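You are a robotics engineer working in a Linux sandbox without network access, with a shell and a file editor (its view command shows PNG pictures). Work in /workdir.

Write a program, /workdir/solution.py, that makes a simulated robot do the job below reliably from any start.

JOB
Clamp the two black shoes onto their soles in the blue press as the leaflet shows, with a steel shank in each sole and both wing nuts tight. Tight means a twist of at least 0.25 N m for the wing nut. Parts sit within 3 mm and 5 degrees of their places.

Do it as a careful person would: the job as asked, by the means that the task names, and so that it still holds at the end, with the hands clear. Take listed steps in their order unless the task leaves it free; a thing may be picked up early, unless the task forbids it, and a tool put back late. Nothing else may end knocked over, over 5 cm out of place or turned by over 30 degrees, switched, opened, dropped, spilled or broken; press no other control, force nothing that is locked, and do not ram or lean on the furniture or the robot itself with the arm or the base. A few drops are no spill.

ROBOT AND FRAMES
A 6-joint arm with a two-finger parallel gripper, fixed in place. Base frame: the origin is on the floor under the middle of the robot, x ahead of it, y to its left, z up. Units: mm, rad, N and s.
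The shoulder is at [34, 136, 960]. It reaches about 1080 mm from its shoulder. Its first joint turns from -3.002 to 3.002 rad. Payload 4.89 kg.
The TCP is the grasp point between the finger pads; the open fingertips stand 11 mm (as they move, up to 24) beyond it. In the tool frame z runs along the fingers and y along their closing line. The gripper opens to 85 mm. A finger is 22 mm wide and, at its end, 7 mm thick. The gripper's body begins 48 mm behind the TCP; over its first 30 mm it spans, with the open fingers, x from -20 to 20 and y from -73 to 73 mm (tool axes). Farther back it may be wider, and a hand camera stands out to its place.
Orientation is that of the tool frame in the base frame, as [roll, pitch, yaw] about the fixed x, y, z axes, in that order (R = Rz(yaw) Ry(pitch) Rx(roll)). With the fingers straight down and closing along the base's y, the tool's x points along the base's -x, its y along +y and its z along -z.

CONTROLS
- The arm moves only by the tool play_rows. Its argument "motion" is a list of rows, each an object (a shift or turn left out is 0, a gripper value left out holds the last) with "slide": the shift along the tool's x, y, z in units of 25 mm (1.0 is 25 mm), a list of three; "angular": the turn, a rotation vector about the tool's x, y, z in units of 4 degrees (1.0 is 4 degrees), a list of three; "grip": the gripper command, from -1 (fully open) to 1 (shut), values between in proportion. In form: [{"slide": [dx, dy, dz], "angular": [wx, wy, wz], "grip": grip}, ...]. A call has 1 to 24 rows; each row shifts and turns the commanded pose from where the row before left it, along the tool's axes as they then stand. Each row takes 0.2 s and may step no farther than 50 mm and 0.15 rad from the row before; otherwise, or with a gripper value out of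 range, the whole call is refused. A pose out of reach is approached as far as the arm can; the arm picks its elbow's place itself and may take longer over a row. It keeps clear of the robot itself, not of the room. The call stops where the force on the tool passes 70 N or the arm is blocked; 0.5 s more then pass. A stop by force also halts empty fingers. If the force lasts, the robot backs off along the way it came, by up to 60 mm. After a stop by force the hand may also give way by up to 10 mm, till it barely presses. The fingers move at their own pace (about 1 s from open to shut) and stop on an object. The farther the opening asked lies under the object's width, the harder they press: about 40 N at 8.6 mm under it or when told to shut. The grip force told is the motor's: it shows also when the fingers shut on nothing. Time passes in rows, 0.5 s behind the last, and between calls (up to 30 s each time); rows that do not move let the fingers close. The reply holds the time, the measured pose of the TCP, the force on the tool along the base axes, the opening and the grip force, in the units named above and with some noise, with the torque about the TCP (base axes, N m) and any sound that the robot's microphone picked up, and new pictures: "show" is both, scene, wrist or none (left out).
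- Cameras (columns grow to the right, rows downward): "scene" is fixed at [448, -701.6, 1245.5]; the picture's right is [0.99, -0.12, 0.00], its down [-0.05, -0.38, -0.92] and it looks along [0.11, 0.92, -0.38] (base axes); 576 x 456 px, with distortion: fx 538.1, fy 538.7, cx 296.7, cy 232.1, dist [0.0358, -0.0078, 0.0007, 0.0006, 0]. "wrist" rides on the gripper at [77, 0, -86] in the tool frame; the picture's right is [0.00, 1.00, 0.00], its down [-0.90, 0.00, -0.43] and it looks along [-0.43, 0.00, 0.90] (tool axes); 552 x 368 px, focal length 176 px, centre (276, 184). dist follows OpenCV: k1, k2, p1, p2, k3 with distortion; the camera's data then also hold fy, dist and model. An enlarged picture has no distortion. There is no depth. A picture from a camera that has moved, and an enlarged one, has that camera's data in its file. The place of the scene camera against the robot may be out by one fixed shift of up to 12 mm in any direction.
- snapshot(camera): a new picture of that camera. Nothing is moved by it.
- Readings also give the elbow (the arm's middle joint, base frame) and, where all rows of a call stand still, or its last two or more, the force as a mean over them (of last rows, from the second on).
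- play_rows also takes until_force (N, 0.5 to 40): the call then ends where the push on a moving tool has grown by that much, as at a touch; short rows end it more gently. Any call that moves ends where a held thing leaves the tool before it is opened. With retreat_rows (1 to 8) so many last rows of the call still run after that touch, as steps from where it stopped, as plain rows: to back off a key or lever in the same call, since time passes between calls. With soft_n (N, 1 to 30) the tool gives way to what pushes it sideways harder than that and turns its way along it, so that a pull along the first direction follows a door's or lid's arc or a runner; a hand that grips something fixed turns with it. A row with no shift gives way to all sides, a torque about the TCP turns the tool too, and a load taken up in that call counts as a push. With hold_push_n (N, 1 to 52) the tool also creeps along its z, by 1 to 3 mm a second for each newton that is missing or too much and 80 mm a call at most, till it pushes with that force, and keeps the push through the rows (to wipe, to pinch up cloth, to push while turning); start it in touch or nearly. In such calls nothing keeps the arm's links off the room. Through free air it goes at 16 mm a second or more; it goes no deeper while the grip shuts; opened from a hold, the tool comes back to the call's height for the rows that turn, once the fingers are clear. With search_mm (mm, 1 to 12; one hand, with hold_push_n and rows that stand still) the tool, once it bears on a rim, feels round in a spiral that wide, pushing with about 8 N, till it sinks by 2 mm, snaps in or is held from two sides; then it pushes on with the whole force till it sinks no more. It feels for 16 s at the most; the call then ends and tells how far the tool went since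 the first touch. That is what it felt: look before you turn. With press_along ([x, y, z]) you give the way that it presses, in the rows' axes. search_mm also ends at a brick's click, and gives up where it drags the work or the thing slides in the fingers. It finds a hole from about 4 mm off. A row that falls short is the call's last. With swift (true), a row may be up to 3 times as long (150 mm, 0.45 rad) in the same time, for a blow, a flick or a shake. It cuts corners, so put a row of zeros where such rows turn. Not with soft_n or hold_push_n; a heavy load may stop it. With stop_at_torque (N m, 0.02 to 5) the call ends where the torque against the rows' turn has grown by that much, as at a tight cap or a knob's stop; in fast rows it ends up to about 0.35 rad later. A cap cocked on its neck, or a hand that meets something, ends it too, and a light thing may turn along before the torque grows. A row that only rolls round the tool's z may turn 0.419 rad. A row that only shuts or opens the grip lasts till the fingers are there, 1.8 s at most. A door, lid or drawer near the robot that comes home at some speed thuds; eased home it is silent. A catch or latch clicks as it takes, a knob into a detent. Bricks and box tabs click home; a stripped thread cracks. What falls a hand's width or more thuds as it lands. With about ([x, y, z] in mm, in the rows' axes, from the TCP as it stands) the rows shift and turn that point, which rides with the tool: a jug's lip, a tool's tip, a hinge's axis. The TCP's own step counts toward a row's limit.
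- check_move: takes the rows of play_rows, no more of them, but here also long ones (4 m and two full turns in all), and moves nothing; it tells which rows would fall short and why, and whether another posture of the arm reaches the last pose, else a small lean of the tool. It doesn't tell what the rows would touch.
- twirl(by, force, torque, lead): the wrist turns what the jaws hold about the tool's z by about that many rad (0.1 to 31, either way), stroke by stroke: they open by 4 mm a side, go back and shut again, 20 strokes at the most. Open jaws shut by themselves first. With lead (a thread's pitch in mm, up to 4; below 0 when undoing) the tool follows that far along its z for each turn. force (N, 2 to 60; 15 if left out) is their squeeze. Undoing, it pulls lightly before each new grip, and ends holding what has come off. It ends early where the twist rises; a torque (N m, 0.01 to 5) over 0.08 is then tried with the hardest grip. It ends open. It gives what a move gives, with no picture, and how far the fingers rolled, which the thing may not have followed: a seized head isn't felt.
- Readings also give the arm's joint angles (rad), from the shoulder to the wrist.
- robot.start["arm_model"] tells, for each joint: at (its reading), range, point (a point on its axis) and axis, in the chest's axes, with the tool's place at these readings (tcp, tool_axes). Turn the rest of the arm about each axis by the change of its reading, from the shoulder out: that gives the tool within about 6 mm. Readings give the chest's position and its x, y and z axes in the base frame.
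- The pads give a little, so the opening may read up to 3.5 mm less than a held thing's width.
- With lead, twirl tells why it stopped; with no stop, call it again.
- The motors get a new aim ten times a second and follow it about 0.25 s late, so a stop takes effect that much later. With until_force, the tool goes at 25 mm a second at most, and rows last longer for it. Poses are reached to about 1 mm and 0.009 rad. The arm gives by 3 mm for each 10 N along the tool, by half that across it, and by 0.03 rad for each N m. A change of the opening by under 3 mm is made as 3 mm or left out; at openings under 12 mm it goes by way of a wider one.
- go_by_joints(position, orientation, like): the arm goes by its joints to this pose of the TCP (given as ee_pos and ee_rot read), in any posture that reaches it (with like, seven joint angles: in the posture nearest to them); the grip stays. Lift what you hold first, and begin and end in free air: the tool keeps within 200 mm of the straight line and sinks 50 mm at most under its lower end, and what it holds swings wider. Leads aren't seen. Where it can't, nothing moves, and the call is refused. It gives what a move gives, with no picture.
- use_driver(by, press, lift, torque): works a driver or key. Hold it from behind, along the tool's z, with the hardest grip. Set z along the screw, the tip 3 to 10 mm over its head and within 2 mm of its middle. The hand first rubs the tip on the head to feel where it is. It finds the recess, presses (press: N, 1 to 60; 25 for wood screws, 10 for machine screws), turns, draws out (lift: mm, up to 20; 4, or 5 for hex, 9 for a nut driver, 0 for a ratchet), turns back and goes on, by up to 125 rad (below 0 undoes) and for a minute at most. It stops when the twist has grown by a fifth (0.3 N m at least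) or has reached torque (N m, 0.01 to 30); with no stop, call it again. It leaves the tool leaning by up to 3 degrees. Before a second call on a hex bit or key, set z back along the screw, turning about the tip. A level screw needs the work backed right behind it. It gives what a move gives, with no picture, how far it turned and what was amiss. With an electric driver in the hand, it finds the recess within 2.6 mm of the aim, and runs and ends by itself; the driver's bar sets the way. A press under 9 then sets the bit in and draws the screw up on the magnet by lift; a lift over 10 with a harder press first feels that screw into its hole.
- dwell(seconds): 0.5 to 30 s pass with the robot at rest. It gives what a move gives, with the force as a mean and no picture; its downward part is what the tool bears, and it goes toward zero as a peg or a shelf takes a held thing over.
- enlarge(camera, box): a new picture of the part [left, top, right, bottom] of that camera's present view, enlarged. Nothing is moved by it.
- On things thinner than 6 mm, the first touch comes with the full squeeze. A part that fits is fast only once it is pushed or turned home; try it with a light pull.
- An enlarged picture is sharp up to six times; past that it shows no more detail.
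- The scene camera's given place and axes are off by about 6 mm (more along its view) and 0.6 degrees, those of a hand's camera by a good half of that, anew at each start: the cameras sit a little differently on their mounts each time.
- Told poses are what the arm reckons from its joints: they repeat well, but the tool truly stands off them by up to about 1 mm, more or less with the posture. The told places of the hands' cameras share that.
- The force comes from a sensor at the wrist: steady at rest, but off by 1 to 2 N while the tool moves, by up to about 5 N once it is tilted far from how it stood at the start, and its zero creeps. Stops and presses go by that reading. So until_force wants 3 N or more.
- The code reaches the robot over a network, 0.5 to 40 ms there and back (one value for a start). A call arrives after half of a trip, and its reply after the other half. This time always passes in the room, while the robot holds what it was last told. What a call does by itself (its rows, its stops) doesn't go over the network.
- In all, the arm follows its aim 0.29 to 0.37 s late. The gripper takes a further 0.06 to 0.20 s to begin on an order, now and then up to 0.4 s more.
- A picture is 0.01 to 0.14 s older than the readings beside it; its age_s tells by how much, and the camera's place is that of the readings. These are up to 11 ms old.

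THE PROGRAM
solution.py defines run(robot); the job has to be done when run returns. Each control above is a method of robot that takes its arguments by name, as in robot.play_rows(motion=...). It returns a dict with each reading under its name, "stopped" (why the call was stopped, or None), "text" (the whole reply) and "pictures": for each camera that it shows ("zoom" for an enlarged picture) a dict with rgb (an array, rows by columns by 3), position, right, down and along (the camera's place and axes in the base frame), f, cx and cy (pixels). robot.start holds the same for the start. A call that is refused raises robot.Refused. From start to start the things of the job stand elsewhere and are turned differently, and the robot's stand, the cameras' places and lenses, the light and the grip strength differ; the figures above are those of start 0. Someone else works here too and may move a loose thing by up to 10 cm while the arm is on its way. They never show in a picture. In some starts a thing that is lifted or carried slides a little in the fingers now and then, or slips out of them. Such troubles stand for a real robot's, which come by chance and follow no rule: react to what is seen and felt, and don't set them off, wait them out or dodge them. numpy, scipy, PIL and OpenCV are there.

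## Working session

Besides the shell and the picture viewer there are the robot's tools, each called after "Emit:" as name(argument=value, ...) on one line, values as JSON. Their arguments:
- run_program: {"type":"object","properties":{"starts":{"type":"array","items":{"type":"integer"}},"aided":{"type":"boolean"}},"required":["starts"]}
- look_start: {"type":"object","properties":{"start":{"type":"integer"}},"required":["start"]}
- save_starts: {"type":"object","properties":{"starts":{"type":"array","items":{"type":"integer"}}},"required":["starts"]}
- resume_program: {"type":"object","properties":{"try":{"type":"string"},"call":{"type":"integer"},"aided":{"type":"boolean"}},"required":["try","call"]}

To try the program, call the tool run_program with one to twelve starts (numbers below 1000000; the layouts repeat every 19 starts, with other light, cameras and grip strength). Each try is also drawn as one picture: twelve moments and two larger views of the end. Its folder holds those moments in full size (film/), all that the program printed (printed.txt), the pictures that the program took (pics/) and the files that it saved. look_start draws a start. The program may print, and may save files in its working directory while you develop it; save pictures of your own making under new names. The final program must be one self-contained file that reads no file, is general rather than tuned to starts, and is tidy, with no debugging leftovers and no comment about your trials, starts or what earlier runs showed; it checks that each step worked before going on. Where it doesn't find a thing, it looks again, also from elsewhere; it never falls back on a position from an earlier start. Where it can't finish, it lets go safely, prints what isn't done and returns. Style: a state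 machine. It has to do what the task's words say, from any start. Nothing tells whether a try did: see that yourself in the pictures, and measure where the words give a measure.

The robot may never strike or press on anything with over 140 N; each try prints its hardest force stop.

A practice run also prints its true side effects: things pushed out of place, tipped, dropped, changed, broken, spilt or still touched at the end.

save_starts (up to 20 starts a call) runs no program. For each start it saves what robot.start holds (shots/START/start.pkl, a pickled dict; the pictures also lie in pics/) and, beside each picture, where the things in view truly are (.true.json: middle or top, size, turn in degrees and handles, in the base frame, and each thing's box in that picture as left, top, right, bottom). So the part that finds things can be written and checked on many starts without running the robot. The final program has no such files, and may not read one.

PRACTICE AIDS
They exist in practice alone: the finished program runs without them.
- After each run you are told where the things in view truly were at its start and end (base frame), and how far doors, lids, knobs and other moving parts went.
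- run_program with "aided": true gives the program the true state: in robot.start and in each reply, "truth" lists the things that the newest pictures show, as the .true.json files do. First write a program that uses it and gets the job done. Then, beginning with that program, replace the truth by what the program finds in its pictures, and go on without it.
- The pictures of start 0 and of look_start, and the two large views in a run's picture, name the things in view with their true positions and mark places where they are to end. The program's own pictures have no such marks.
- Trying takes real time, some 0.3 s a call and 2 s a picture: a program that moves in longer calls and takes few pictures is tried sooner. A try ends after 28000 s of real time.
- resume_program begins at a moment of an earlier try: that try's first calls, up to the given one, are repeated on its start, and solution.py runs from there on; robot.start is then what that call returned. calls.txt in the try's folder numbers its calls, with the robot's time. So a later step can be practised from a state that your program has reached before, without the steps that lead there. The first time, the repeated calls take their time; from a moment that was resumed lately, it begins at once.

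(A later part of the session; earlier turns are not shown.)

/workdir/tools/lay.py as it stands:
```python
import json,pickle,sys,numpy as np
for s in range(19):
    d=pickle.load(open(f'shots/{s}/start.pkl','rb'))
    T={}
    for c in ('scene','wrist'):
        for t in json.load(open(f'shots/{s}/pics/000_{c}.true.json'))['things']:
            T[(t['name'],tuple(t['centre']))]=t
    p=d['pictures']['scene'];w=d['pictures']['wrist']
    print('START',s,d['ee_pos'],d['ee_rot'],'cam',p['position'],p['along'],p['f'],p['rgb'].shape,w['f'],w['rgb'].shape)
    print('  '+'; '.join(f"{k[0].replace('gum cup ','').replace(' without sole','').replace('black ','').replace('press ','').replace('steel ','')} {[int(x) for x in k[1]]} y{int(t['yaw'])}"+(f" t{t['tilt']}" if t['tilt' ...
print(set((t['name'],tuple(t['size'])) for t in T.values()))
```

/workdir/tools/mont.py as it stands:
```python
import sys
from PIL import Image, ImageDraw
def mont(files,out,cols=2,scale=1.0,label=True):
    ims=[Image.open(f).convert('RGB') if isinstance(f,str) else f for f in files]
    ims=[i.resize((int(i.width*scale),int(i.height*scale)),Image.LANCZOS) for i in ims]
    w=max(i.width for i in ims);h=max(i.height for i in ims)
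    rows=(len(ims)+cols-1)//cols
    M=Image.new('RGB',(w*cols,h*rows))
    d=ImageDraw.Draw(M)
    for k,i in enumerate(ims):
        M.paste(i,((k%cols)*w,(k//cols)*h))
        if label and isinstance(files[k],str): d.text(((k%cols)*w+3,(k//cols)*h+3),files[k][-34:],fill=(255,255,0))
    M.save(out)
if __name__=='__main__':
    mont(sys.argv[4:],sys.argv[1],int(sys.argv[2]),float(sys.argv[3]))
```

View /workdir/v/a.png

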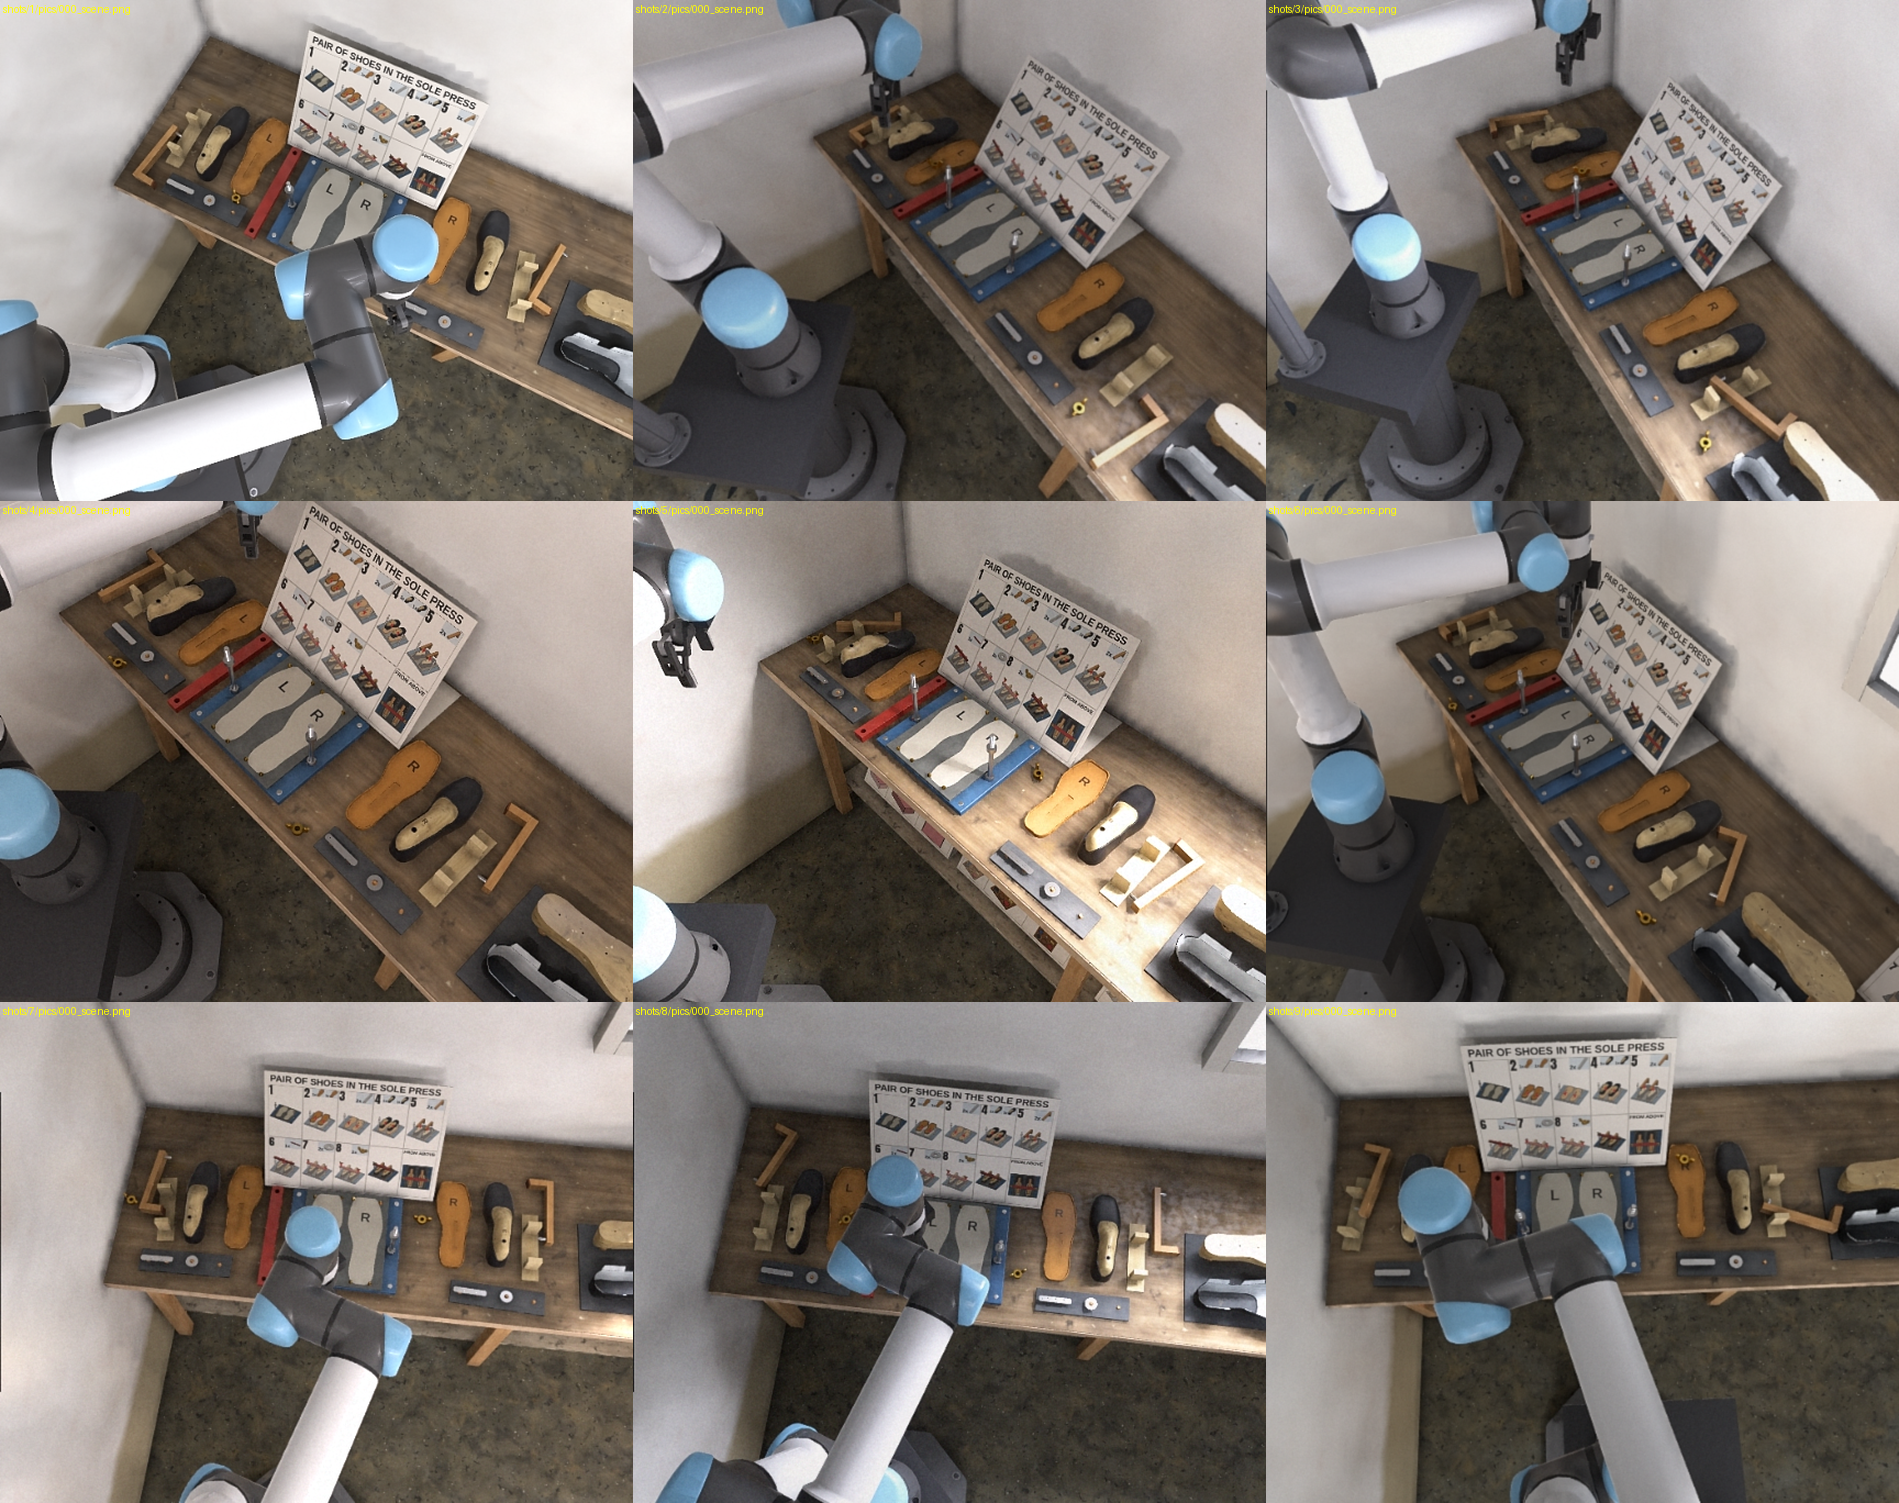

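View /workdir/v/b.png

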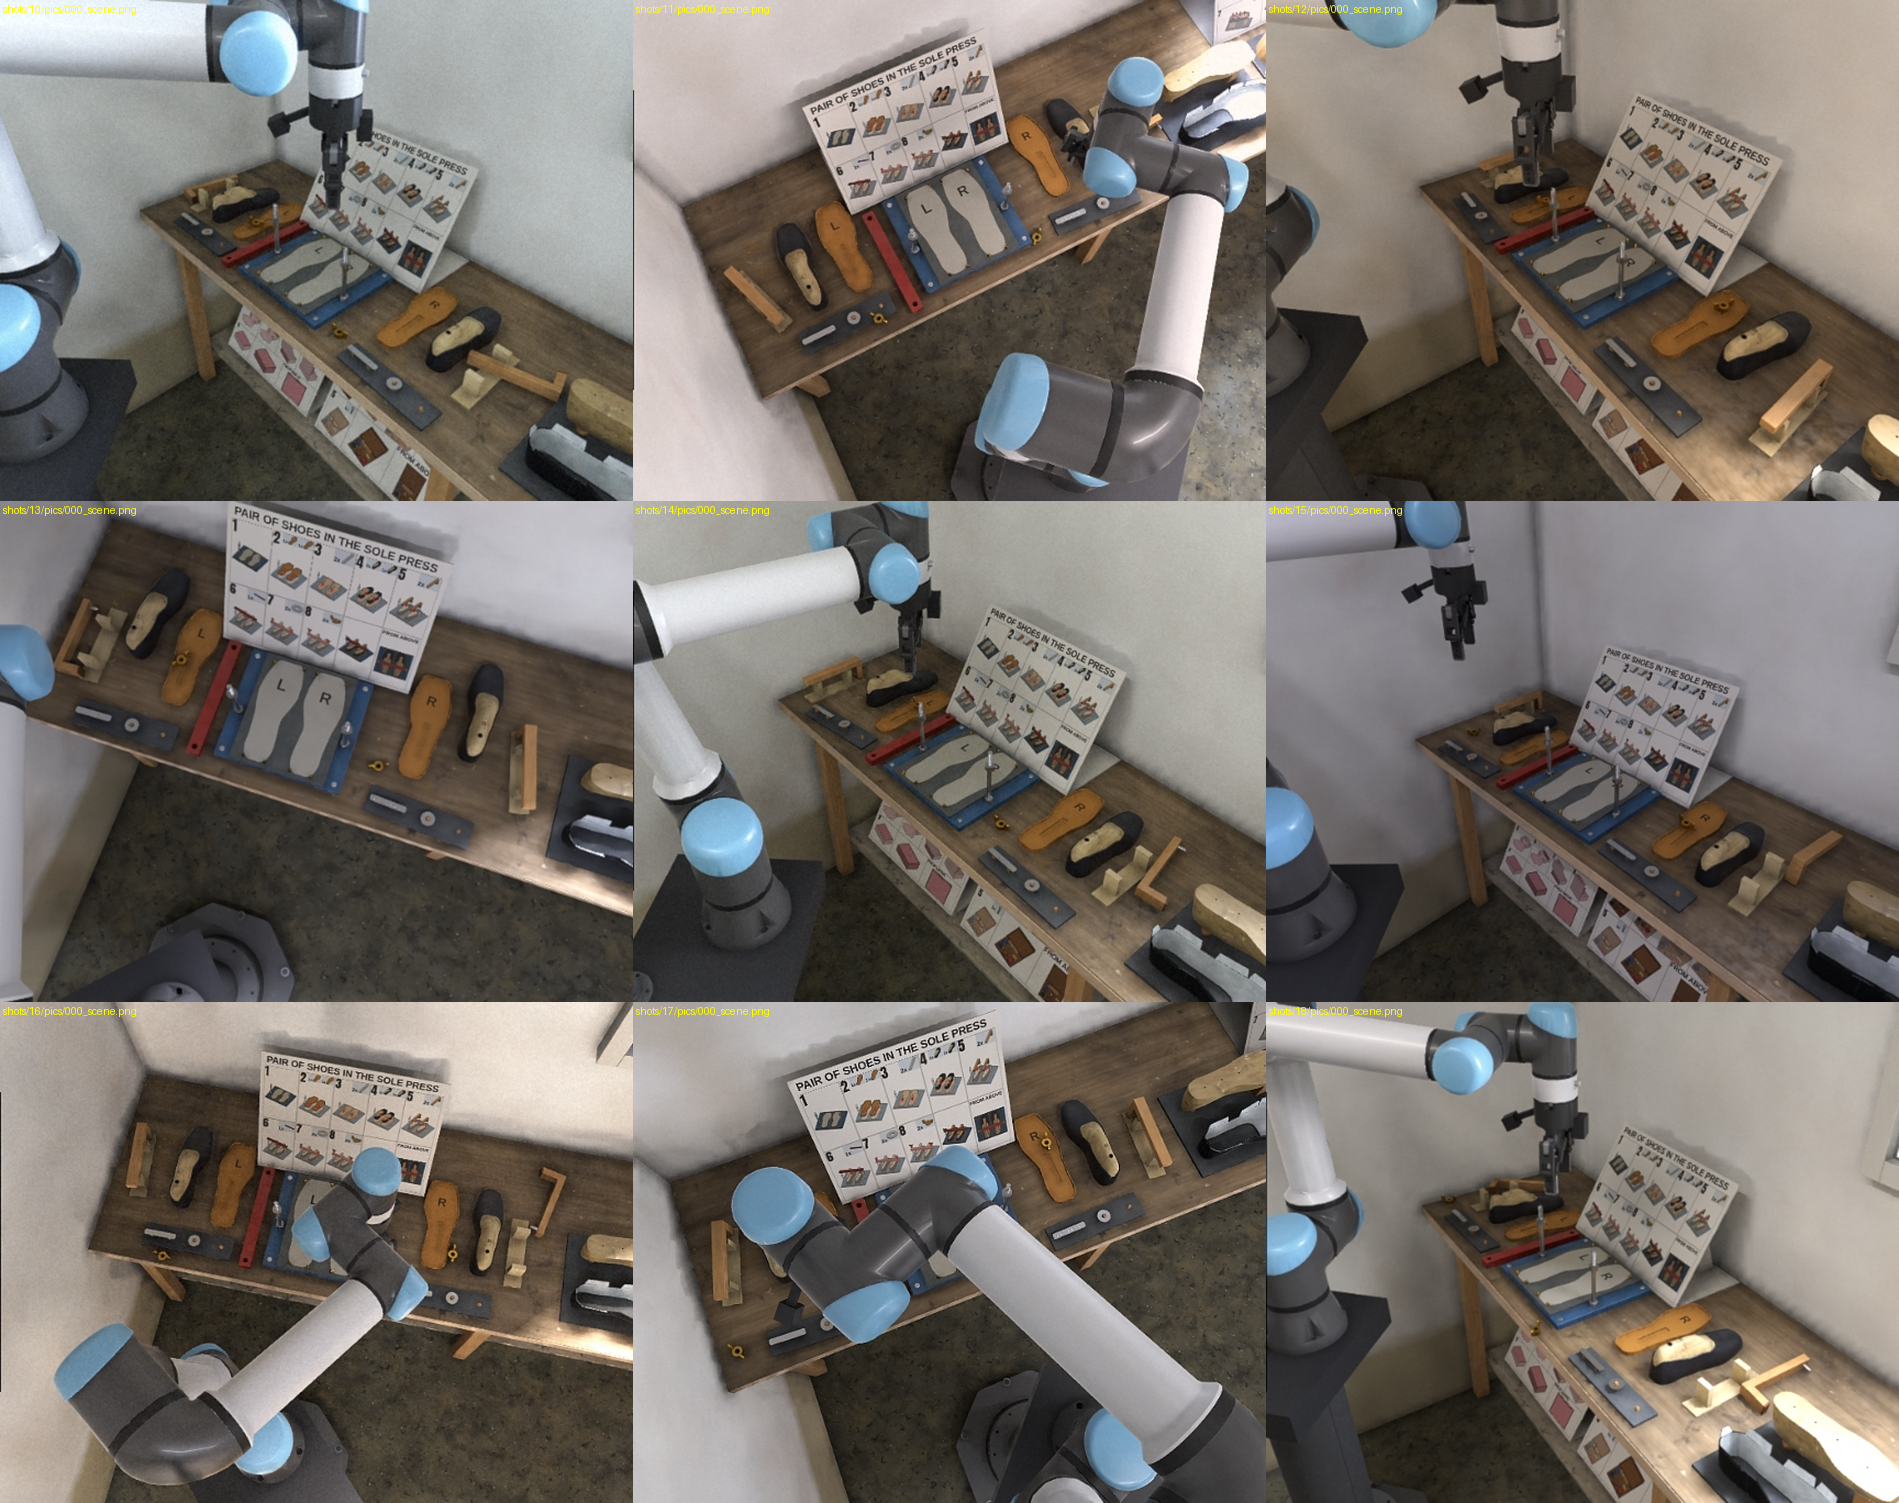

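View /workdir/runs/001_start0/film.png

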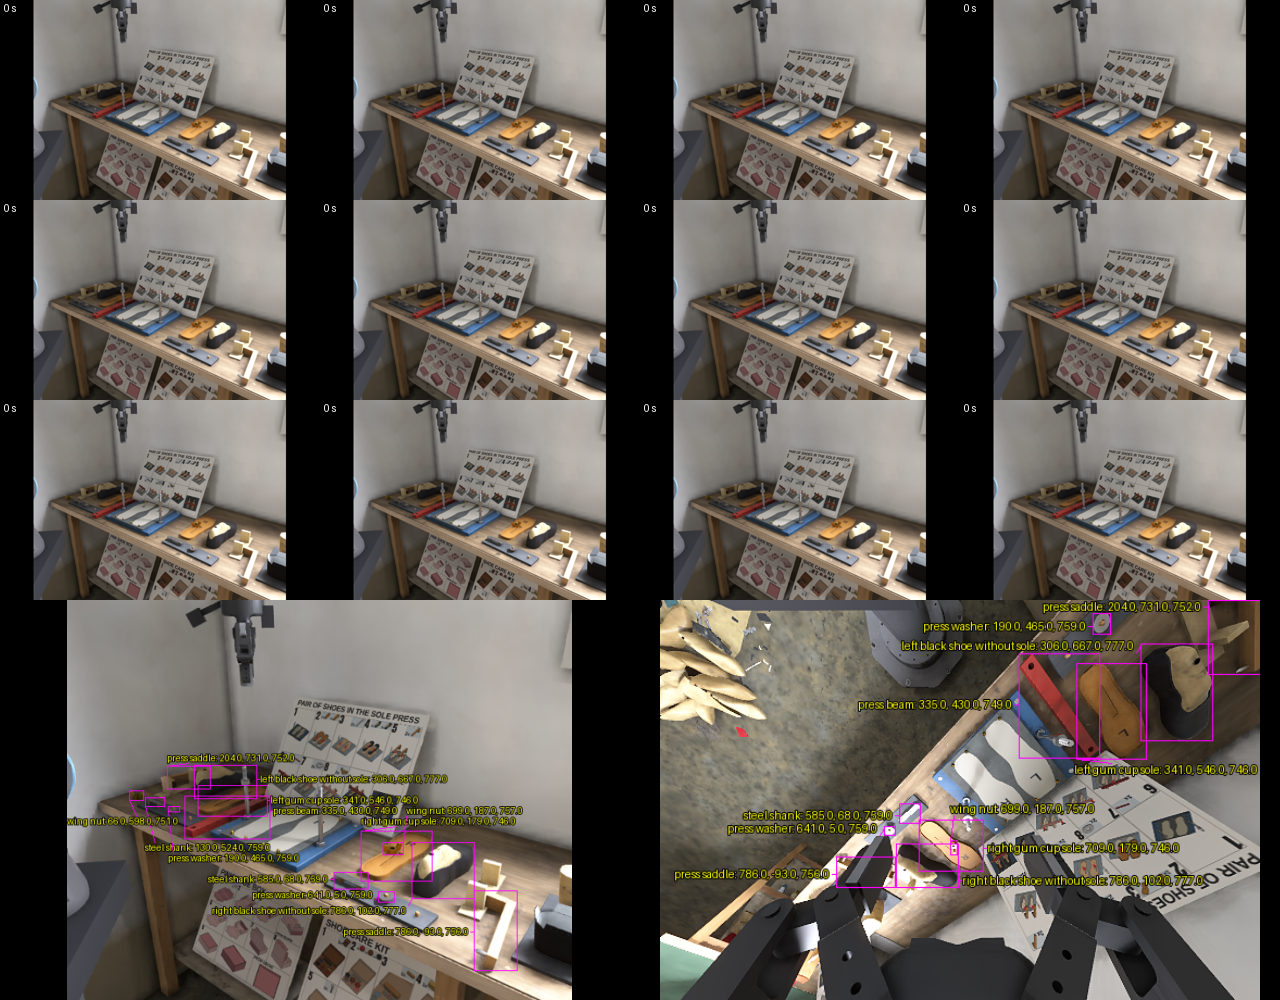

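Emit:
save_starts(starts=[19,20,21,38,39,34,1000,5003])

```text
shots/19: start.pkl, pics/000_scene.true.json, pics/000_wrist.true.json
shots/20: start.pkl, pics/000_scene.true.json, pics/000_wrist.true.json
shots/21: start.pkl, pics/000_scene.true.json, pics/000_wrist.true.json
shots/38: start.pkl, pics/000_scene.true.json, pics/000_wrist.true.json
shots/39: start.pkl, pics/000_scene.true.json, pics/000_wrist.true.json
shots/34: start.pkl, pics/000_scene.true.json, pics/000_wrist.true.json
shots/1000: start.pkl, pics/000_scene.true.json, pics/000_wrist.true.json
shots/5003: start.pkl, pics/000_scene.true.json, pics/000_wrist.true.json
```

```bash
cd /workdir; sed -i 's/for s in range(19):/for s in map(int,sys.argv[1:]):/' tools/lay.py; python3 tools/lay.py 19 38 20 39 34 1000 5003 | cut -c1-700 | head -14
```

```text
START 19 [622.4, 31.2, 1086.2] [3.142, 0.0, 3.142] cam [ 175.3  136.2 1924.4] [ 0.1782  0.1165 -0.9771] 531.3 (456, 576, 3) 175.9 (368, 552, 3)Traceback (most recent call last):
  File "/workdir/tools/lay.py", line 10, in <module>
    print('  '+'; '.join(f"{k[0].replace('gum cup ','').replace(' without sole','').replace('black ','').replace('press ','').replace('steel ','')} {[int(x) for x in k[1]]} y{int(t['yaw'])}"+(f" t{t['tilt']}" if t['tilt'] else '') for k,t in sorted(T.items())))
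               ~~~~~~~~~^^^^^^^^^^^^^^^^^^^^^^^^^^^^^^^^^^^^^^^^^^^^^^^^^^^^^^^^^^^^^^^^^^^^^^^^^^^^^^^^^^^^^^^^^^^^^^^^^^^^^^^^^^^^^^^^^^^^^^^^^^^^^^^^^^^^^^^^^^^^^^^^^^^^^^^^^^^^^^^^^^^^^^^^^^^^^^^^^^^^^^^^^^^^^^^^^^^^^^^^^^^^^^^^^^^^^^^^^^^^^^^^^^^^^^^^^^^^
  File "/workdir/tools/lay.py", line 10, in <genexpr>
    print('  '+'; '.join(f"{k[0].replace('gum cup ','').replace(' without sole','').replace('black ','').replace('press ','').replace('steel ','')} {[int(x) for x in k[1]]} y{int(t['yaw'])}"+(f" t{t['tilt']}" if t['tilt'] else '') for k,t in sorted(T.items())))
                                                                                                                                                                                   ~^^^^^^^
KeyError: 'yaw'
```

```bash
cd /workdir; sed -i "s/t\['yaw'\]/t.get('yaw',999)/; s/if t\['tilt'\]/if t.get('tilt')/" tools/lay.py; python3 tools/lay.py 19 38 20 39 34 1000 5003 | cut -c1-700 | head -14; python3 - <<'E'
import json,glob
seen={}
for f in glob.glob('shots/*/pics/*.true.json'):
    for t in json.load(open(f))['things']:
        seen.setdefault(t['name'],(f,t))
for k,v in seen.items(): print(v)
E
```

```text
START 19 [622.4, 31.2, 1086.2] [3.142, 0.0, 3.142] cam [ 175.3  136.2 1924.4] [ 0.1782  0.1165 -0.9771] 531.3 (456, 576, 3) 175.9 (368, 552, 3)
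  far heel flap of the upper [898, -138, 806] y999; left shoe [306, 667, 777] y48; left sole [341, 546, 746] y45; beam [335, 430, 749] y46; saddle [204, 731, 752] y-147 t90; saddle [786, -93, 756] y53 t98; washer [190, 465, 759] y-45; washer [641, 5, 759] y-48; right shoe [786, 102, 777] y45; right sole [709, 179, 746] y44; right hardware board [629, 19, 752] y-48; right saddle rest [830, 14, 766] y49; shank [130, 524, 759] y-45; shank [585, 68, 759] y-48; wing nut [66, 598, 751] y-28; wing nut [699, 187, 757] y10
START 38 [579.7, 12.6, 1113.2] [3.141, 0.002, 3.141] cam [  933.3 -1080.2  1979.2] [-0.2052  0.713  -0.6704] 613.2 (456, 576, 3) 175.9 (368, 552, 3)
  heel end flap of the upper [844, -130, 804] y999; left shoe [306, 667, 777] y48; left sole [341, 546, 746] y45; beam [335, 430, 749] y46; saddle [204, 731, 752] y-147 t90; saddle [786, -93, 756] y53 t98; washer [190, 465, 759] y-45; washer [641, 5, 759] y-48; right shoe [786, 102, 777] y45; right sole [709, 179, 746] y44; right hardware board [629, 19, 752] y-48; right saddle rest [830, 14, 766] y49; shank [130, 524, 759] y-45; shank [585, 68, 759] y-48; wing nut [66, 598, 751] y-28; wing nut [699, 187, 757] y10
START 20 [483.9, 192.9, 1061.9] [3.141, -0.001, -3.141] cam [ 731.  -447.9 1669.5] [-0.0489  0.6818 -0.7299] 587.7 (456, 576, 3) 175.9 (368, 552, 3)
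  left shoe [332, 682, 777] y47; left sole [412, 617, 746] y45; beam [420, 509, 749] y45; saddle [181, 693, 752] y-142 t90; saddle [981, 79, 753] y-143 t83; washer [261, 536, 759] y-45; washer [700, 67, 759] y-44; right shoe [864, 189, 777] y49; right sole [776, 253, 746] y45; right hardware board [687, 79, 752] y-44; shank [201, 595, 759] y-45; shank [639, 125, 759] y-44; wing nut [325, 522, 758] y-89 t13; wing nut [665, 205, 751] y-105
START 39 [360.9, 280.1, 1142.8] [3.142, 0.0, -3.141] cam [ 165.2  141.4 1949.7] [ 0.2636  0.1533 -0.9524] 562.3 (456, 576, 3) 175.9 (368, 552, 3)
  left shoe [332, 682, 777] y47; left sole [412, 617, 746] y45; beam [420, 509, 749] y45; saddle [181, 693, 752] y-142 t90; saddle [981, 79, 753] y-143 t83; washer [261, 536, 759] y-45; washer [700, 67, 759] y-44; right shoe [864, 189, 777] y49; right sole [776, 253, 746] y45; shank [201, 595, 759] y-45; shank [639, 125, 759] y-44; wing nut [325, 522, 758] y-89 t13; wing nut [665, 205, 751] y-105
START 34 [407.1, 441.3, 1141.2] [3.141, 0.0, 3.142] cam [-124.3  396.6 1791.5] [ 0.4405  0.0074 -0.8977] 501.9 (456, 576, 3) 175.9 (368, 552, 3)
  leaflet [673, 585, 873] y-45; left shoe [322, 744, 777] y44; left sole [363, 642, 746] y45; beam [384, 545, 749] y45; saddle [294, 834, 777] y45; saddle [978, 197, 756] y-139 t10; washer [200, 573, 759] y-42; washer [644, 150, 759] y-47; right shoe [815, 213, 777] y45; right sole [744, 288, 746] y45; shank [138, 630, 759] y-42; shank [587, 211, 759] y-47; wing nut [172, 726, 751] y-157; wing nut [736, 301, 758] y129 t3
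START 1000 [486.0, 330.7, 1098.5] [3.141, 0.0, -3.141] cam [  67.8   80.6 2177. ] [ 0.2932  0.1866 -0.9377] 613.2 (456, 576, 3) 175.9 (368, 552, 3)
  leaflet [709, 550, 873] y-45; left shoe [337, 700, 777] y48; left sole [412, 617, 746] y45; beam [420, 509, 749] y45; saddle [268, 751, 777] y47; saddle [912, 69, 777] y51; washer [256, 527, 759] y-51; washer [691, 87, 759] y-45; right shoe [889, 213, 777] y43; right sole [776, 253, 746] y45; shank [202, 592, 759] y-51; shank [632, 147, 759] y-45; wing nut [393, 624, 757] y-166; wing nut [818, 299, 757] y-154
START 5003 [384.0, 251.3, 1069.4] [3.14, 0.002, 3.141] cam [ 269.2  -62.3 1950.1] [ 0.0235  0.2975 -0.9544] 489.3 (456, 576, 3) 175.9 (368, 552, 3)
  leaflet [497, 550, 873] y-45; left shoe [129, 691, 777] y48; left sole [199, 617, 746] y45; beam [203, 505, 749] y46; saddle [10, 761, 757] y-137 t99; saddle [738, 121, 752] y77 t90; washer [48, 536, 759] y-45; washer [483, 74, 759] y-45; right shoe [644, 188, 777] y44; right sole [563, 253, 746] y45; right hardware board [470, 87, 752] y-45; shank [-11, 595, 759] y-45; shank [424, 134, 759] y-45; wing nut [59, 454, 751] y129; wing nut [605, -23, 751] y-20
('shots/3/pics/000_wrist.true.json', {'name': 'left gum cup sole', 'centre': [278.0, 560.0, 746.0], 'size': [227.0, 86.0, 12.0], 'yaw': 45.0, 'tilt': 0, 'foot_top_z': [740.0, 752.0], 'box': [290, 86, 355, 163]})
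('shots/3/pics/000_wrist.true.json', {'name': 'left black shoe without sole', 'centre': [207.0, 642.0, 777.0], 'size': [219.0, 78.0, 75.0], 'yaw': 44.0, 'tilt': 0, 'foot_top_z': [740.0, 815.0], 'box': [329, 52, 390, 136]})
('shots/3/pics/000_wrist.true.json', {'name': 'press saddle', 'centre': [54.0, 684.0, 752.0], 'size': [168.0, 24.0, 62.0], 'yaw': -150.0, 'tilt': 90, 'foot_top_z': [740.0, 764.0], 'box': [399, 0, 424, 54]})
('shots/3/pics/000_wrist.true.json', {'name': 'steel shank', 'centre': [60.0, 524.0, 759.0], 'size': [76.0, 12.0, 3.0], 'yaw': -45.0, 'tilt': 0, 'foot_top_z': [758.0, 761.0], 'box': [306, 0, 337, 35]})
('shots/3/pics/000_wrist.true.json', {'name': 'press washer', 'centre': [119.0, 465.0, 759.0], 'size': [26.0, 26.0, 2.0], 'yaw': -45.0, 'tilt': 0, 'foot_top_z': [758.0, 760.0], 'box': [285, 44, 297, 60]})
('shots/3/pics/000_wrist.true.json', {'name': 'right gum cup sole', 'centre': [634.0, 182.0, 746.0], 'size': [227.0, 86.0, 12.0], 'yaw': 45.0, 'tilt': 0, 'foot_top_z': [740.0, 752.0], 'box': [174, 207, 231, 251]})
('shots/3/pics/000_wrist.true.json', {'name': 'right black shoe without sole', 'centre': [709.0, 107.0, 777.0], 'size': [219.0, 78.0, 75.0], 'yaw': 45.0, 'tilt': 0, 'foot_top_z': [740.0, 815.0], 'box': [154, 226, 216, 264]})
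('shots/3/pics/000_wrist.true.json', {'name': 'press beam', 'centre': [278.0, 439.0, 749.0], 'size': [262.0, 28.0, 18.0], 'yaw': 45.0, 'tilt': 0, 'foot_top_z': [740.0, 758.0], 'box': [236, 82, 314, 164]})
('shots/3/pics/000_wrist.true.json', {'name': 'wing nut', 'centre': [275.0, 549.0, 757.0], 'size': [45.0, 20.0, 22.0], 'yaw': -170.0, 'tilt': 0, 'foot_top_z': [746.0, 768.0], 'box': [316, 117, 325, 135]})
('shots/3/pics/000_wrist.true.json', {'name': 'leaflet', 'centre': [567.0, 479.0, 873.0], 'size': [420.0, 193.0, 265.0], 'yaw': -45.0, 'tilt': 0, 'foot_top_z': [740.0, 1005.0], 'box': [228, 153, 405, 309]})
('shots/3/pics/000_wrist.true.json', {'name': 'left hardware board', 'centre': [106.0, 478.0, 752.0], 'size': [220.0, 56.0, 24.0], 'yaw': -45.0, 'tilt': 0, 'foot_top_z': [740.0, 764.0], 'box': [255, 0, 344, 94]})
('shots/21/pics/000_wrist.true.json', {'name': 'right hardware board', 'centre': [530.0, 104.0, 752.0], 'size': [220.0, 56.0, 24.0], 'yaw': -46.0, 'tilt': 0, 'foot_top_z': [740.0, 764.0], 'box': [191, 143, 252, 203]})
('shots/2/pics/000_wrist.true.json', {'name': 'left saddle rest', 'centre': [113.0, 729.0, 766.0], 'size': [172.0, 40.0, 52.0], 'yaw': 45.0, 'tilt': 0, 'foot_top_z': [740.0, 792.0], 'box': [391, 48, 460, 130]})
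('shots/11/pics/000_wrist.true.json', {'name': 'right saddle rest', 'centre': [817.0, 95.0, 766.0], 'size': [172.0, 40.0, 52.0], 'yaw': 45.0, 'tilt': 0, 'foot_top_z': [740.0, 792.0], 'box': [238, 203, 287, 247]})
('shots/19/pics/000_wrist.true.json', {'name': 'far heel flap of the upper', 'centre': [898.0, -138.0, 806.0], 'moves': 'turns', 'axis': [0.75, -0.66, 0.0], 'pivot': [897.0, -140.0, 799.0], 'now': -0.0, 'shut_open': [110.0, 0.0]})
('shots/38/pics/000_wrist.true.json', {'name': 'heel end flap of the upper', 'centre': [844.0, -130.0, 804.0], 'moves': 'turns', 'axis': [0.71, 0.71, 0.0], 'pivot': [846.0, -131.0, 799.0], 'now': -0.0, 'shut_open': [110.0, 0.0]})
```

```bash
cd /workdir
python3 - <<'E'
import pickle,numpy as np
from scipy.spatial.transform import Rotation as Ro
np.set_printoptions(precision=4,suppress=True,linewidth=200)
for s in (0,1,2,3,19,38):
    d=pickle.load(open(f'shots/{s}/start.pkl','rb'))
    R=Ro.from_euler('xyz',d['ee_rot']).as_matrix();w=d['pictures']['wrist']
    print(R.T@(w['position']-d['ee_pos']),R.T@w['right'],R.T@w['along'],w['f'],w['cx'],w['cy'],d['chest position'],d['arm_model']['point'][0],list(w))
E
cat > solution.py <<'E'
import numpy as np, pickle, time
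from scipy.spatial.transform import Rotation as Ro
LOG=[]
def rz(a): return Ro.from_euler('z',a,degrees=True).as_matrix()
DOWN=np.diag([-1.,1,-1])
class A:
    def __init__(s,robot):
        s.r=robot; s.take(robot.start); s.cp=s.p.copy(); s.cR=s.R.copy()
    def take(s,r):
        s.last=r; s.p=np.array(r['ee_pos']); s.R=Ro.from_euler('xyz',r['ee_rot']).as_matrix()
    def go(s,p,R,grip=None,**k):
        p=np.array(p,float); w=Ro.from_matrix(s.cR.T@R).as_rotvec()
        n=int(max(1,np.ceil(np.linalg.norm(p-s.cp)/45),np.ceil(np.linalg.norm(w)/.14)))
        rows=[];d=(p-s.cp)/n;Rk=s.cR
        for i in range(n):
            row=dict(slide=list(Rk.T@d/25),angular=list(np.degrees(w/n)/4))
            if grip is not None: row['grip']=grip
            rows.append(row); Rk=Rk@Ro.from_rotvec(w/n).as_matrix()
        for i in range(0,n,24): s.take(s.r.play_rows(motion=rows[i:i+24],**k))
        s.cp=p;s.cR=R
        print('go',np.round(s.p-p,1),np.round(np.degrees(Ro.from_matrix(R.T@s.R).as_rotvec()),2),s.last['stopped'],s.last['t'],s.last['width'],s.last['contact_force'],s.last['joint angles'])
    def pic(s,tag,box=None,cam='wrist'):
        r=s.r.snapshot(camera=cam) if box is None else s.r.enlarge(camera=cam,box=box)
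        if len(LOG)<2: print(list(r),r['text'])
        LOG.append(dict(tag=tag,pic=list(r['pictures'].values())[0],p=s.p,R=s.R,truth=r.get('truth'),width=s.last['width'],q=s.last['joint angles']))
    def look(s,tag,P,dist,yaw,zoom,tilt=0):
        R=rz(yaw)@Ro.from_euler('y',-tilt,degrees=True).as_matrix()@DOWN
        a=np.radians(8); ray=np.array([-np.sin(a),0,np.cos(a)])
        s.go(np.array(P)-R@(np.array([77,0,-86])+ray*dist),R)
        cy=184-176*np.tan(np.radians(25.5-8))
        s.pic(tag,[276-276/zoom,cy-184/zoom,276+276/zoom,cy+184/zoom])
def run(robot):
    a=A(robot)
    U=np.array([.7071,.7071,0]);V=np.array([-.7071,.7071,0])
    C=np.array([553.,394,760])
    a.pic('start')
    for y,d,z in ((45,400,1.8),(135,330,1.6),(-45,330,1.6),(45,280,1.5)):
        a.look('press',C,d,y,z)
    a.look('press',C+[0,0,50],380,45,1.8,25)
    a.look('press',C+[0,0,50],380,135,1.8,25)
    a.look('press',C+[0,0,50],380,-45,1.8,25)
    a.look('soleR',[776,253,750],300,135,2.8)
    a.look('soleR',[776,253,750],300,-45,2.8)
    a.look('shoeR',[889,213,780],300,-45,2.8)
    a.look('shoeR',[889,213,780],330,-45,2.8,45)
    a.look('shoeR',[889,213,780],330,45,2.8,45)
    a.look('shoeR',[889,213,780],330,90,2.8,35)
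    a.look('sadR',[912,69,780],300,135,3.4)
    a.look('sadR',[912,69,780],300,45,3.4,45)
    a.look('sadR',[912,69,780],330,-45,3.4,50)
    a.look('sadR',[912,69,780],330,0,3.4,50)
    a.look('boardR',[679,100,752],230,45,2.4)
    a.look('boardR',[679,100,752],260,45,2.4,45)
    a.look('nut',[818,299,757],260,45,6,0)
    a.look('nut',[818,299,757],300,110,6,45)
    a.look('nut',[818,299,757],300,30,6,45)
    a.look('press',C,400,45,1.8)
    a.look('beam',[420,509,758],330,135,2.8)
    a.look('soleL',[412,617,750],300,135,2.8)
    a.look('shoeL',[337,700,780],300,135,2.8)
    a.look('shoeL',[337,700,780],330,135,2.8,45)
    a.look('sadL',[268,751,780],400,45,1.5)
    a.pic('wide')
    a.look('sadL',[268,751,780],400,135,1.5,20)
    a.pic('wide')
    a.look('press',C,400,45,1.8)
    for g in (-1,-.5,0,.5,.8,1):
        a.go(a.cp,a.cR,g); a.pic('grip'); print(a.last['text'])
    pickle.dump(LOG,open('log.pkl','wb'))
E
```

```text
[ 75.426   -0.0964 -87.051 ] [-0.0004  1.     -0.0006] [-0.4288  0.0004  0.9035] 175.9 276.0 184.0 [0.0, -0.1, 959.9] [60.0, 0.0, 0.0] ['position', 'right', 'down', 'along', 'f', 'cx', 'cy', 'age_s', 'rgb']
[ 77.0996  -0.7103 -87.0003] [ 0.0003  1.     -0.0009] [-0.43    0.0009  0.9028] 175.9 276.0 184.0 [-0.0, 0.0, 960.1] [60.0, 0.0, 0.0] ['position', 'right', 'down', 'along', 'f', 'cx', 'cy', 'age_s', 'rgb']
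[ 76.5003  -0.4032 -86.9003] [0.0002 1.     0.0021] [-0.4293 -0.0018  0.9032] 175.9 276.0 184.0 [0.2, 0.1, 960.0] [60.0, 0.0, 0.0] ['position', 'right', 'down', 'along', 'f', 'cx', 'cy', 'age_s', 'rgb']
[ 76.2997  -0.5795 -87.1004] [-0.0005  1.     -0.0002] [-0.4311 -0.0001  0.9023] 175.9 276.0 184.0 [0.1, 0.1, 960.1] [60.0, 0.0, 0.0] ['position', 'right', 'down', 'along', 'f', 'cx', 'cy', 'age_s', 'rgb']
[ 77.4     -0.1039 -86.9   ] [-0.0015  1.     -0.    ] [-0.4304 -0.0007  0.9026] 175.9 276.0 184.0 [0.0, 0.1, 960.0] [60.0, 0.0, 0.0] ['position', 'right', 'down', 'along', 'f', 'cx', 'cy', 'age_s', 'rgb']
[ 76.8269   1.1059 -86.9532] [0.0022 1.     0.0007] [-0.43    0.0003  0.9029] 175.9 276.0 184.0 [0.2, -0.0, 960.1] [60.0, 0.0, 0.0] ['position', 'right', 'down', 'along', 'f', 'cx', 'cy', 'age_s', 'rgb']
```

Emit:
run_program(starts=[12], aided=true)

```text
start 12: the program ran to its end; ended at 96 s after 75 calls; force stops 0; side effects: none; picture: runs/004_start12/film.png
truly, at the start (base frame, mm): left gum cup sole middle [412.0, 617.0, 746.0], turned 45.0 degrees; left black shoe without sole middle [337.0, 700.0, 777.0], turned 48.0 degrees; press saddle middle [268.0, 751.0, 777.0], turned 47.0 degrees; steel shank middle [202.0, 592.0, 759.0], turned -51.0 degrees; press washer middle [256.0, 527.0, 759.0], turned -51.0 degrees; right gum cup sole middle [776.0, 253.0, 746.0], turned 45.0 degrees; right black shoe without sole middle [889.0, 213.0, 777.0], turned 43.0 degrees; press saddle middle [912.0, 69.0, 777.0], turned 51.0 degrees; steel shank middle [632.0, 147.0, 759.0], turned -45.0 degrees; press washer middle [691.0, 87.0, 759.0], turned -45.0 degrees; press beam middle [420.0, 509.0, 749.0], turned 45.0 degrees; wing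 nut middle [393.0, 624.0, 757.0], turned -166.0 degrees; wing nut middle [818.0, 299.0, 757.0], turned -154.0 degrees; right hardware board middle [679.0, 100.0, 752.0], turned -45.0 degrees
truly, at the end (base frame, mm): left gum cup sole middle [412.0, 617.0, 746.0], turned 45.0 degrees; left black shoe without sole middle [337.0, 700.0, 777.0], turned 48.0 degrees; press saddle middle [268.0, 751.0, 777.0], turned 47.0 degrees; steel shank middle [202.0, 592.0, 759.0], turned -51.0 degrees; press washer middle [256.0, 527.0, 759.0], turned -51.0 degrees; right gum cup sole middle [776.0, 253.0, 746.0], turned 45.0 degrees; right black shoe without sole middle [889.0, 213.0, 777.0], turned 43.0 degrees; press saddle middle [912.0, 69.0, 777.0], turned 51.0 degrees; steel shank middle [632.0, 147.0, 759.0], turned -45.0 degrees; press washer middle [691.0, 87.0, 759.0], turned -45.0 degrees; press beam middle [420.0, 509.0, 749.0], turned 45.0 degrees; wing nut middle [393.0, 624.0, 757.0], turned -166.0 degrees; wing nut middle [818.0, 299.0, 757.0], turned -154.0 degrees; leaflet middle [709.0, 550.0, 873.0], turned -45.0 degrees
truly, parts that move: heel end flap of the upper turns from 110 (shut) to 0 (open) degrees: -0 at the start, -0 to -0 on the way, -0 at the end; far heel flap of the upper turns from 110 (shut) to 0 (open) degrees: -0 at the start, -0 to -0 on the way, -0 at the end; near heel flap of the upper turns from 110 (shut) to 0 (open) degrees: -0 at the start, -0 to -0 on the way, -0 at the end
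0.1
joint angles: [0.469, 0.358, 0.0, 1.328, 1.686, 1.571, -0.316]
elbow: [189.0, 74.2, 1358.1]
joints allow a turn about the tool's z of: [3.316, -2.618]
chest position: [-0.1, -0.0, 959.9]
chest axes: [[1.0, 0.0, 0.0], [0.0, 1.0, 0.0], [0.0, 0.0, 1.0]]
go [ 0.5 -0.6  1.2] [ 0.03 -0.11 -0.01] None 92.0 42.4 [0.0, 0.6, 1.1] [0.469, 0.358, 0.0, 1.328, 1.686, 1.571, -0.316]
t: 92.0
ee_pos: [568.6, 408.5, 1071.3]
ee_rot: [-3.141, 0.002, -2.356]
contact_force: [0.0, 0.6, 1.1]
mean force: [0.12, 0.44, 1.15]
torque: [-0.1, 0.02, 0.0]
width: 42.4
finger_force: 0.0
joint angles: [0.469, 0.358, 0.0, 1.328, 1.686, 1.571, -0.316]
elbow: [189.0, 74.2, 1358.1]
joints allow a turn about the tool's z of: [3.316, -2.618]
chest position: [-0.1, -0.0, 959.9]
chest axes: [[1.0, 0.0, 0.0], [0.0, 1.0, 0.0], [0.0, 0.0, 1.0]]
go [ 0.5 -0.6  1.2] [ 0.03 -0.11 -0.01] None 93.3 21.3 [0.1, 0.4, 1.1] [0.469, 0.358, 0.0, 1.328, 1.686, 1.571, -0.316]
t: 93.3
ee_pos: [568.6, 408.5, 1071.3]
ee_rot: [-3.141, 0.002, -2.356]
contact_force: [0.1, 0.4, 1.1]
mean force: [0.11, 0.41, 1.19]
torque: [-0.08, 0.02, 0.01]
width: 21.3
finger_force: 0.0
joint angles: [0.469, 0.358, 0.0, 1.328, 1.686, 1.571, -0.316]
elbow: [189.0, 74.2, 1358.1]
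joints allow a turn about the tool's z of: [3.316, -2.618]
chest position: [-0.1, -0.0, 959.9]
chest axes: [[1.0, 0.0, 0.0], [0.0, 1.0, 0.0], [0.0, 0.0, 1.0]]
go [ 0.5 -0.7  1.2] [ 0.03 -0.11 -0.01] None 94.6 8.3 [-0.1, 0.4, 1.1] [0.469, 0.358, 0.0, 1.328, 1.686, 1.571, -0.316]
t: 94.6
ee_pos: [568.6, 408.4, 1071.3]
ee_rot: [-3.141, 0.002, -2.356]
contact_force: [-0.1, 0.4, 1.1]
mean force: [0.11, 0.42, 1.18]
torque: [-0.07, -0.01, 0.01]
width: 8.3
finger_force: 0.1
joint angles: [0.469, 0.358, 0.0, 1.328, 1.686, 1.571, -0.316]
elbow: [189.0, 74.2, 1358.1]
joints allow a turn about the tool's z of: [3.316, -2.618]
chest position: [-0.1, -0.0, 959.9]
chest axes: [[1.0, 0.0, 0.0], [0.0, 1.0, 0.0], [0.0, 0.0, 1.0]]
go [ 0.5 -0.7  1.2] [ 0.03 -0.11 -0.01] None 95.7 0.0 [0.1, 0.4, 1.1] [0.469, 0.358, 0.0, 1.328, 1.686, 1.571, -0.316]
t: 95.7
ee_pos: [568.6, 408.4, 1071.3]
ee_rot: [-3.141, 0.002, -2.356]
contact_force: [0.1, 0.4, 1.1]
mean force: [0.1, 0.44, 1.19]
torque: [-0.08, 0.03, 0.02]
width: 0.0
finger_force: 17.1
joint angles: [0.469, 0.358, 0.0, 1.328, 1.686, 1.571, -0.316]
elbow: [189.0, 74.2, 1358.1]
joints allow a turn about the tool's z of: [3.316, -2.618]
chest position: [-0.1, -0.0, 959.9]
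chest axes: [[1.0, 0.0, 0.0], [0.0, 1.0, 0.0], [0.0, 0.0, 1.0]]
```

```bash
cd /workdir; grep -E '^go|^\[' runs/002_start12/printed.txt | cut -c1-170; ls runs/002_start12
```

```text
grep: runs/002_start12/printed.txt: No such file or directory
ls: cannot access 'runs/002_start12': No such file or directory
```

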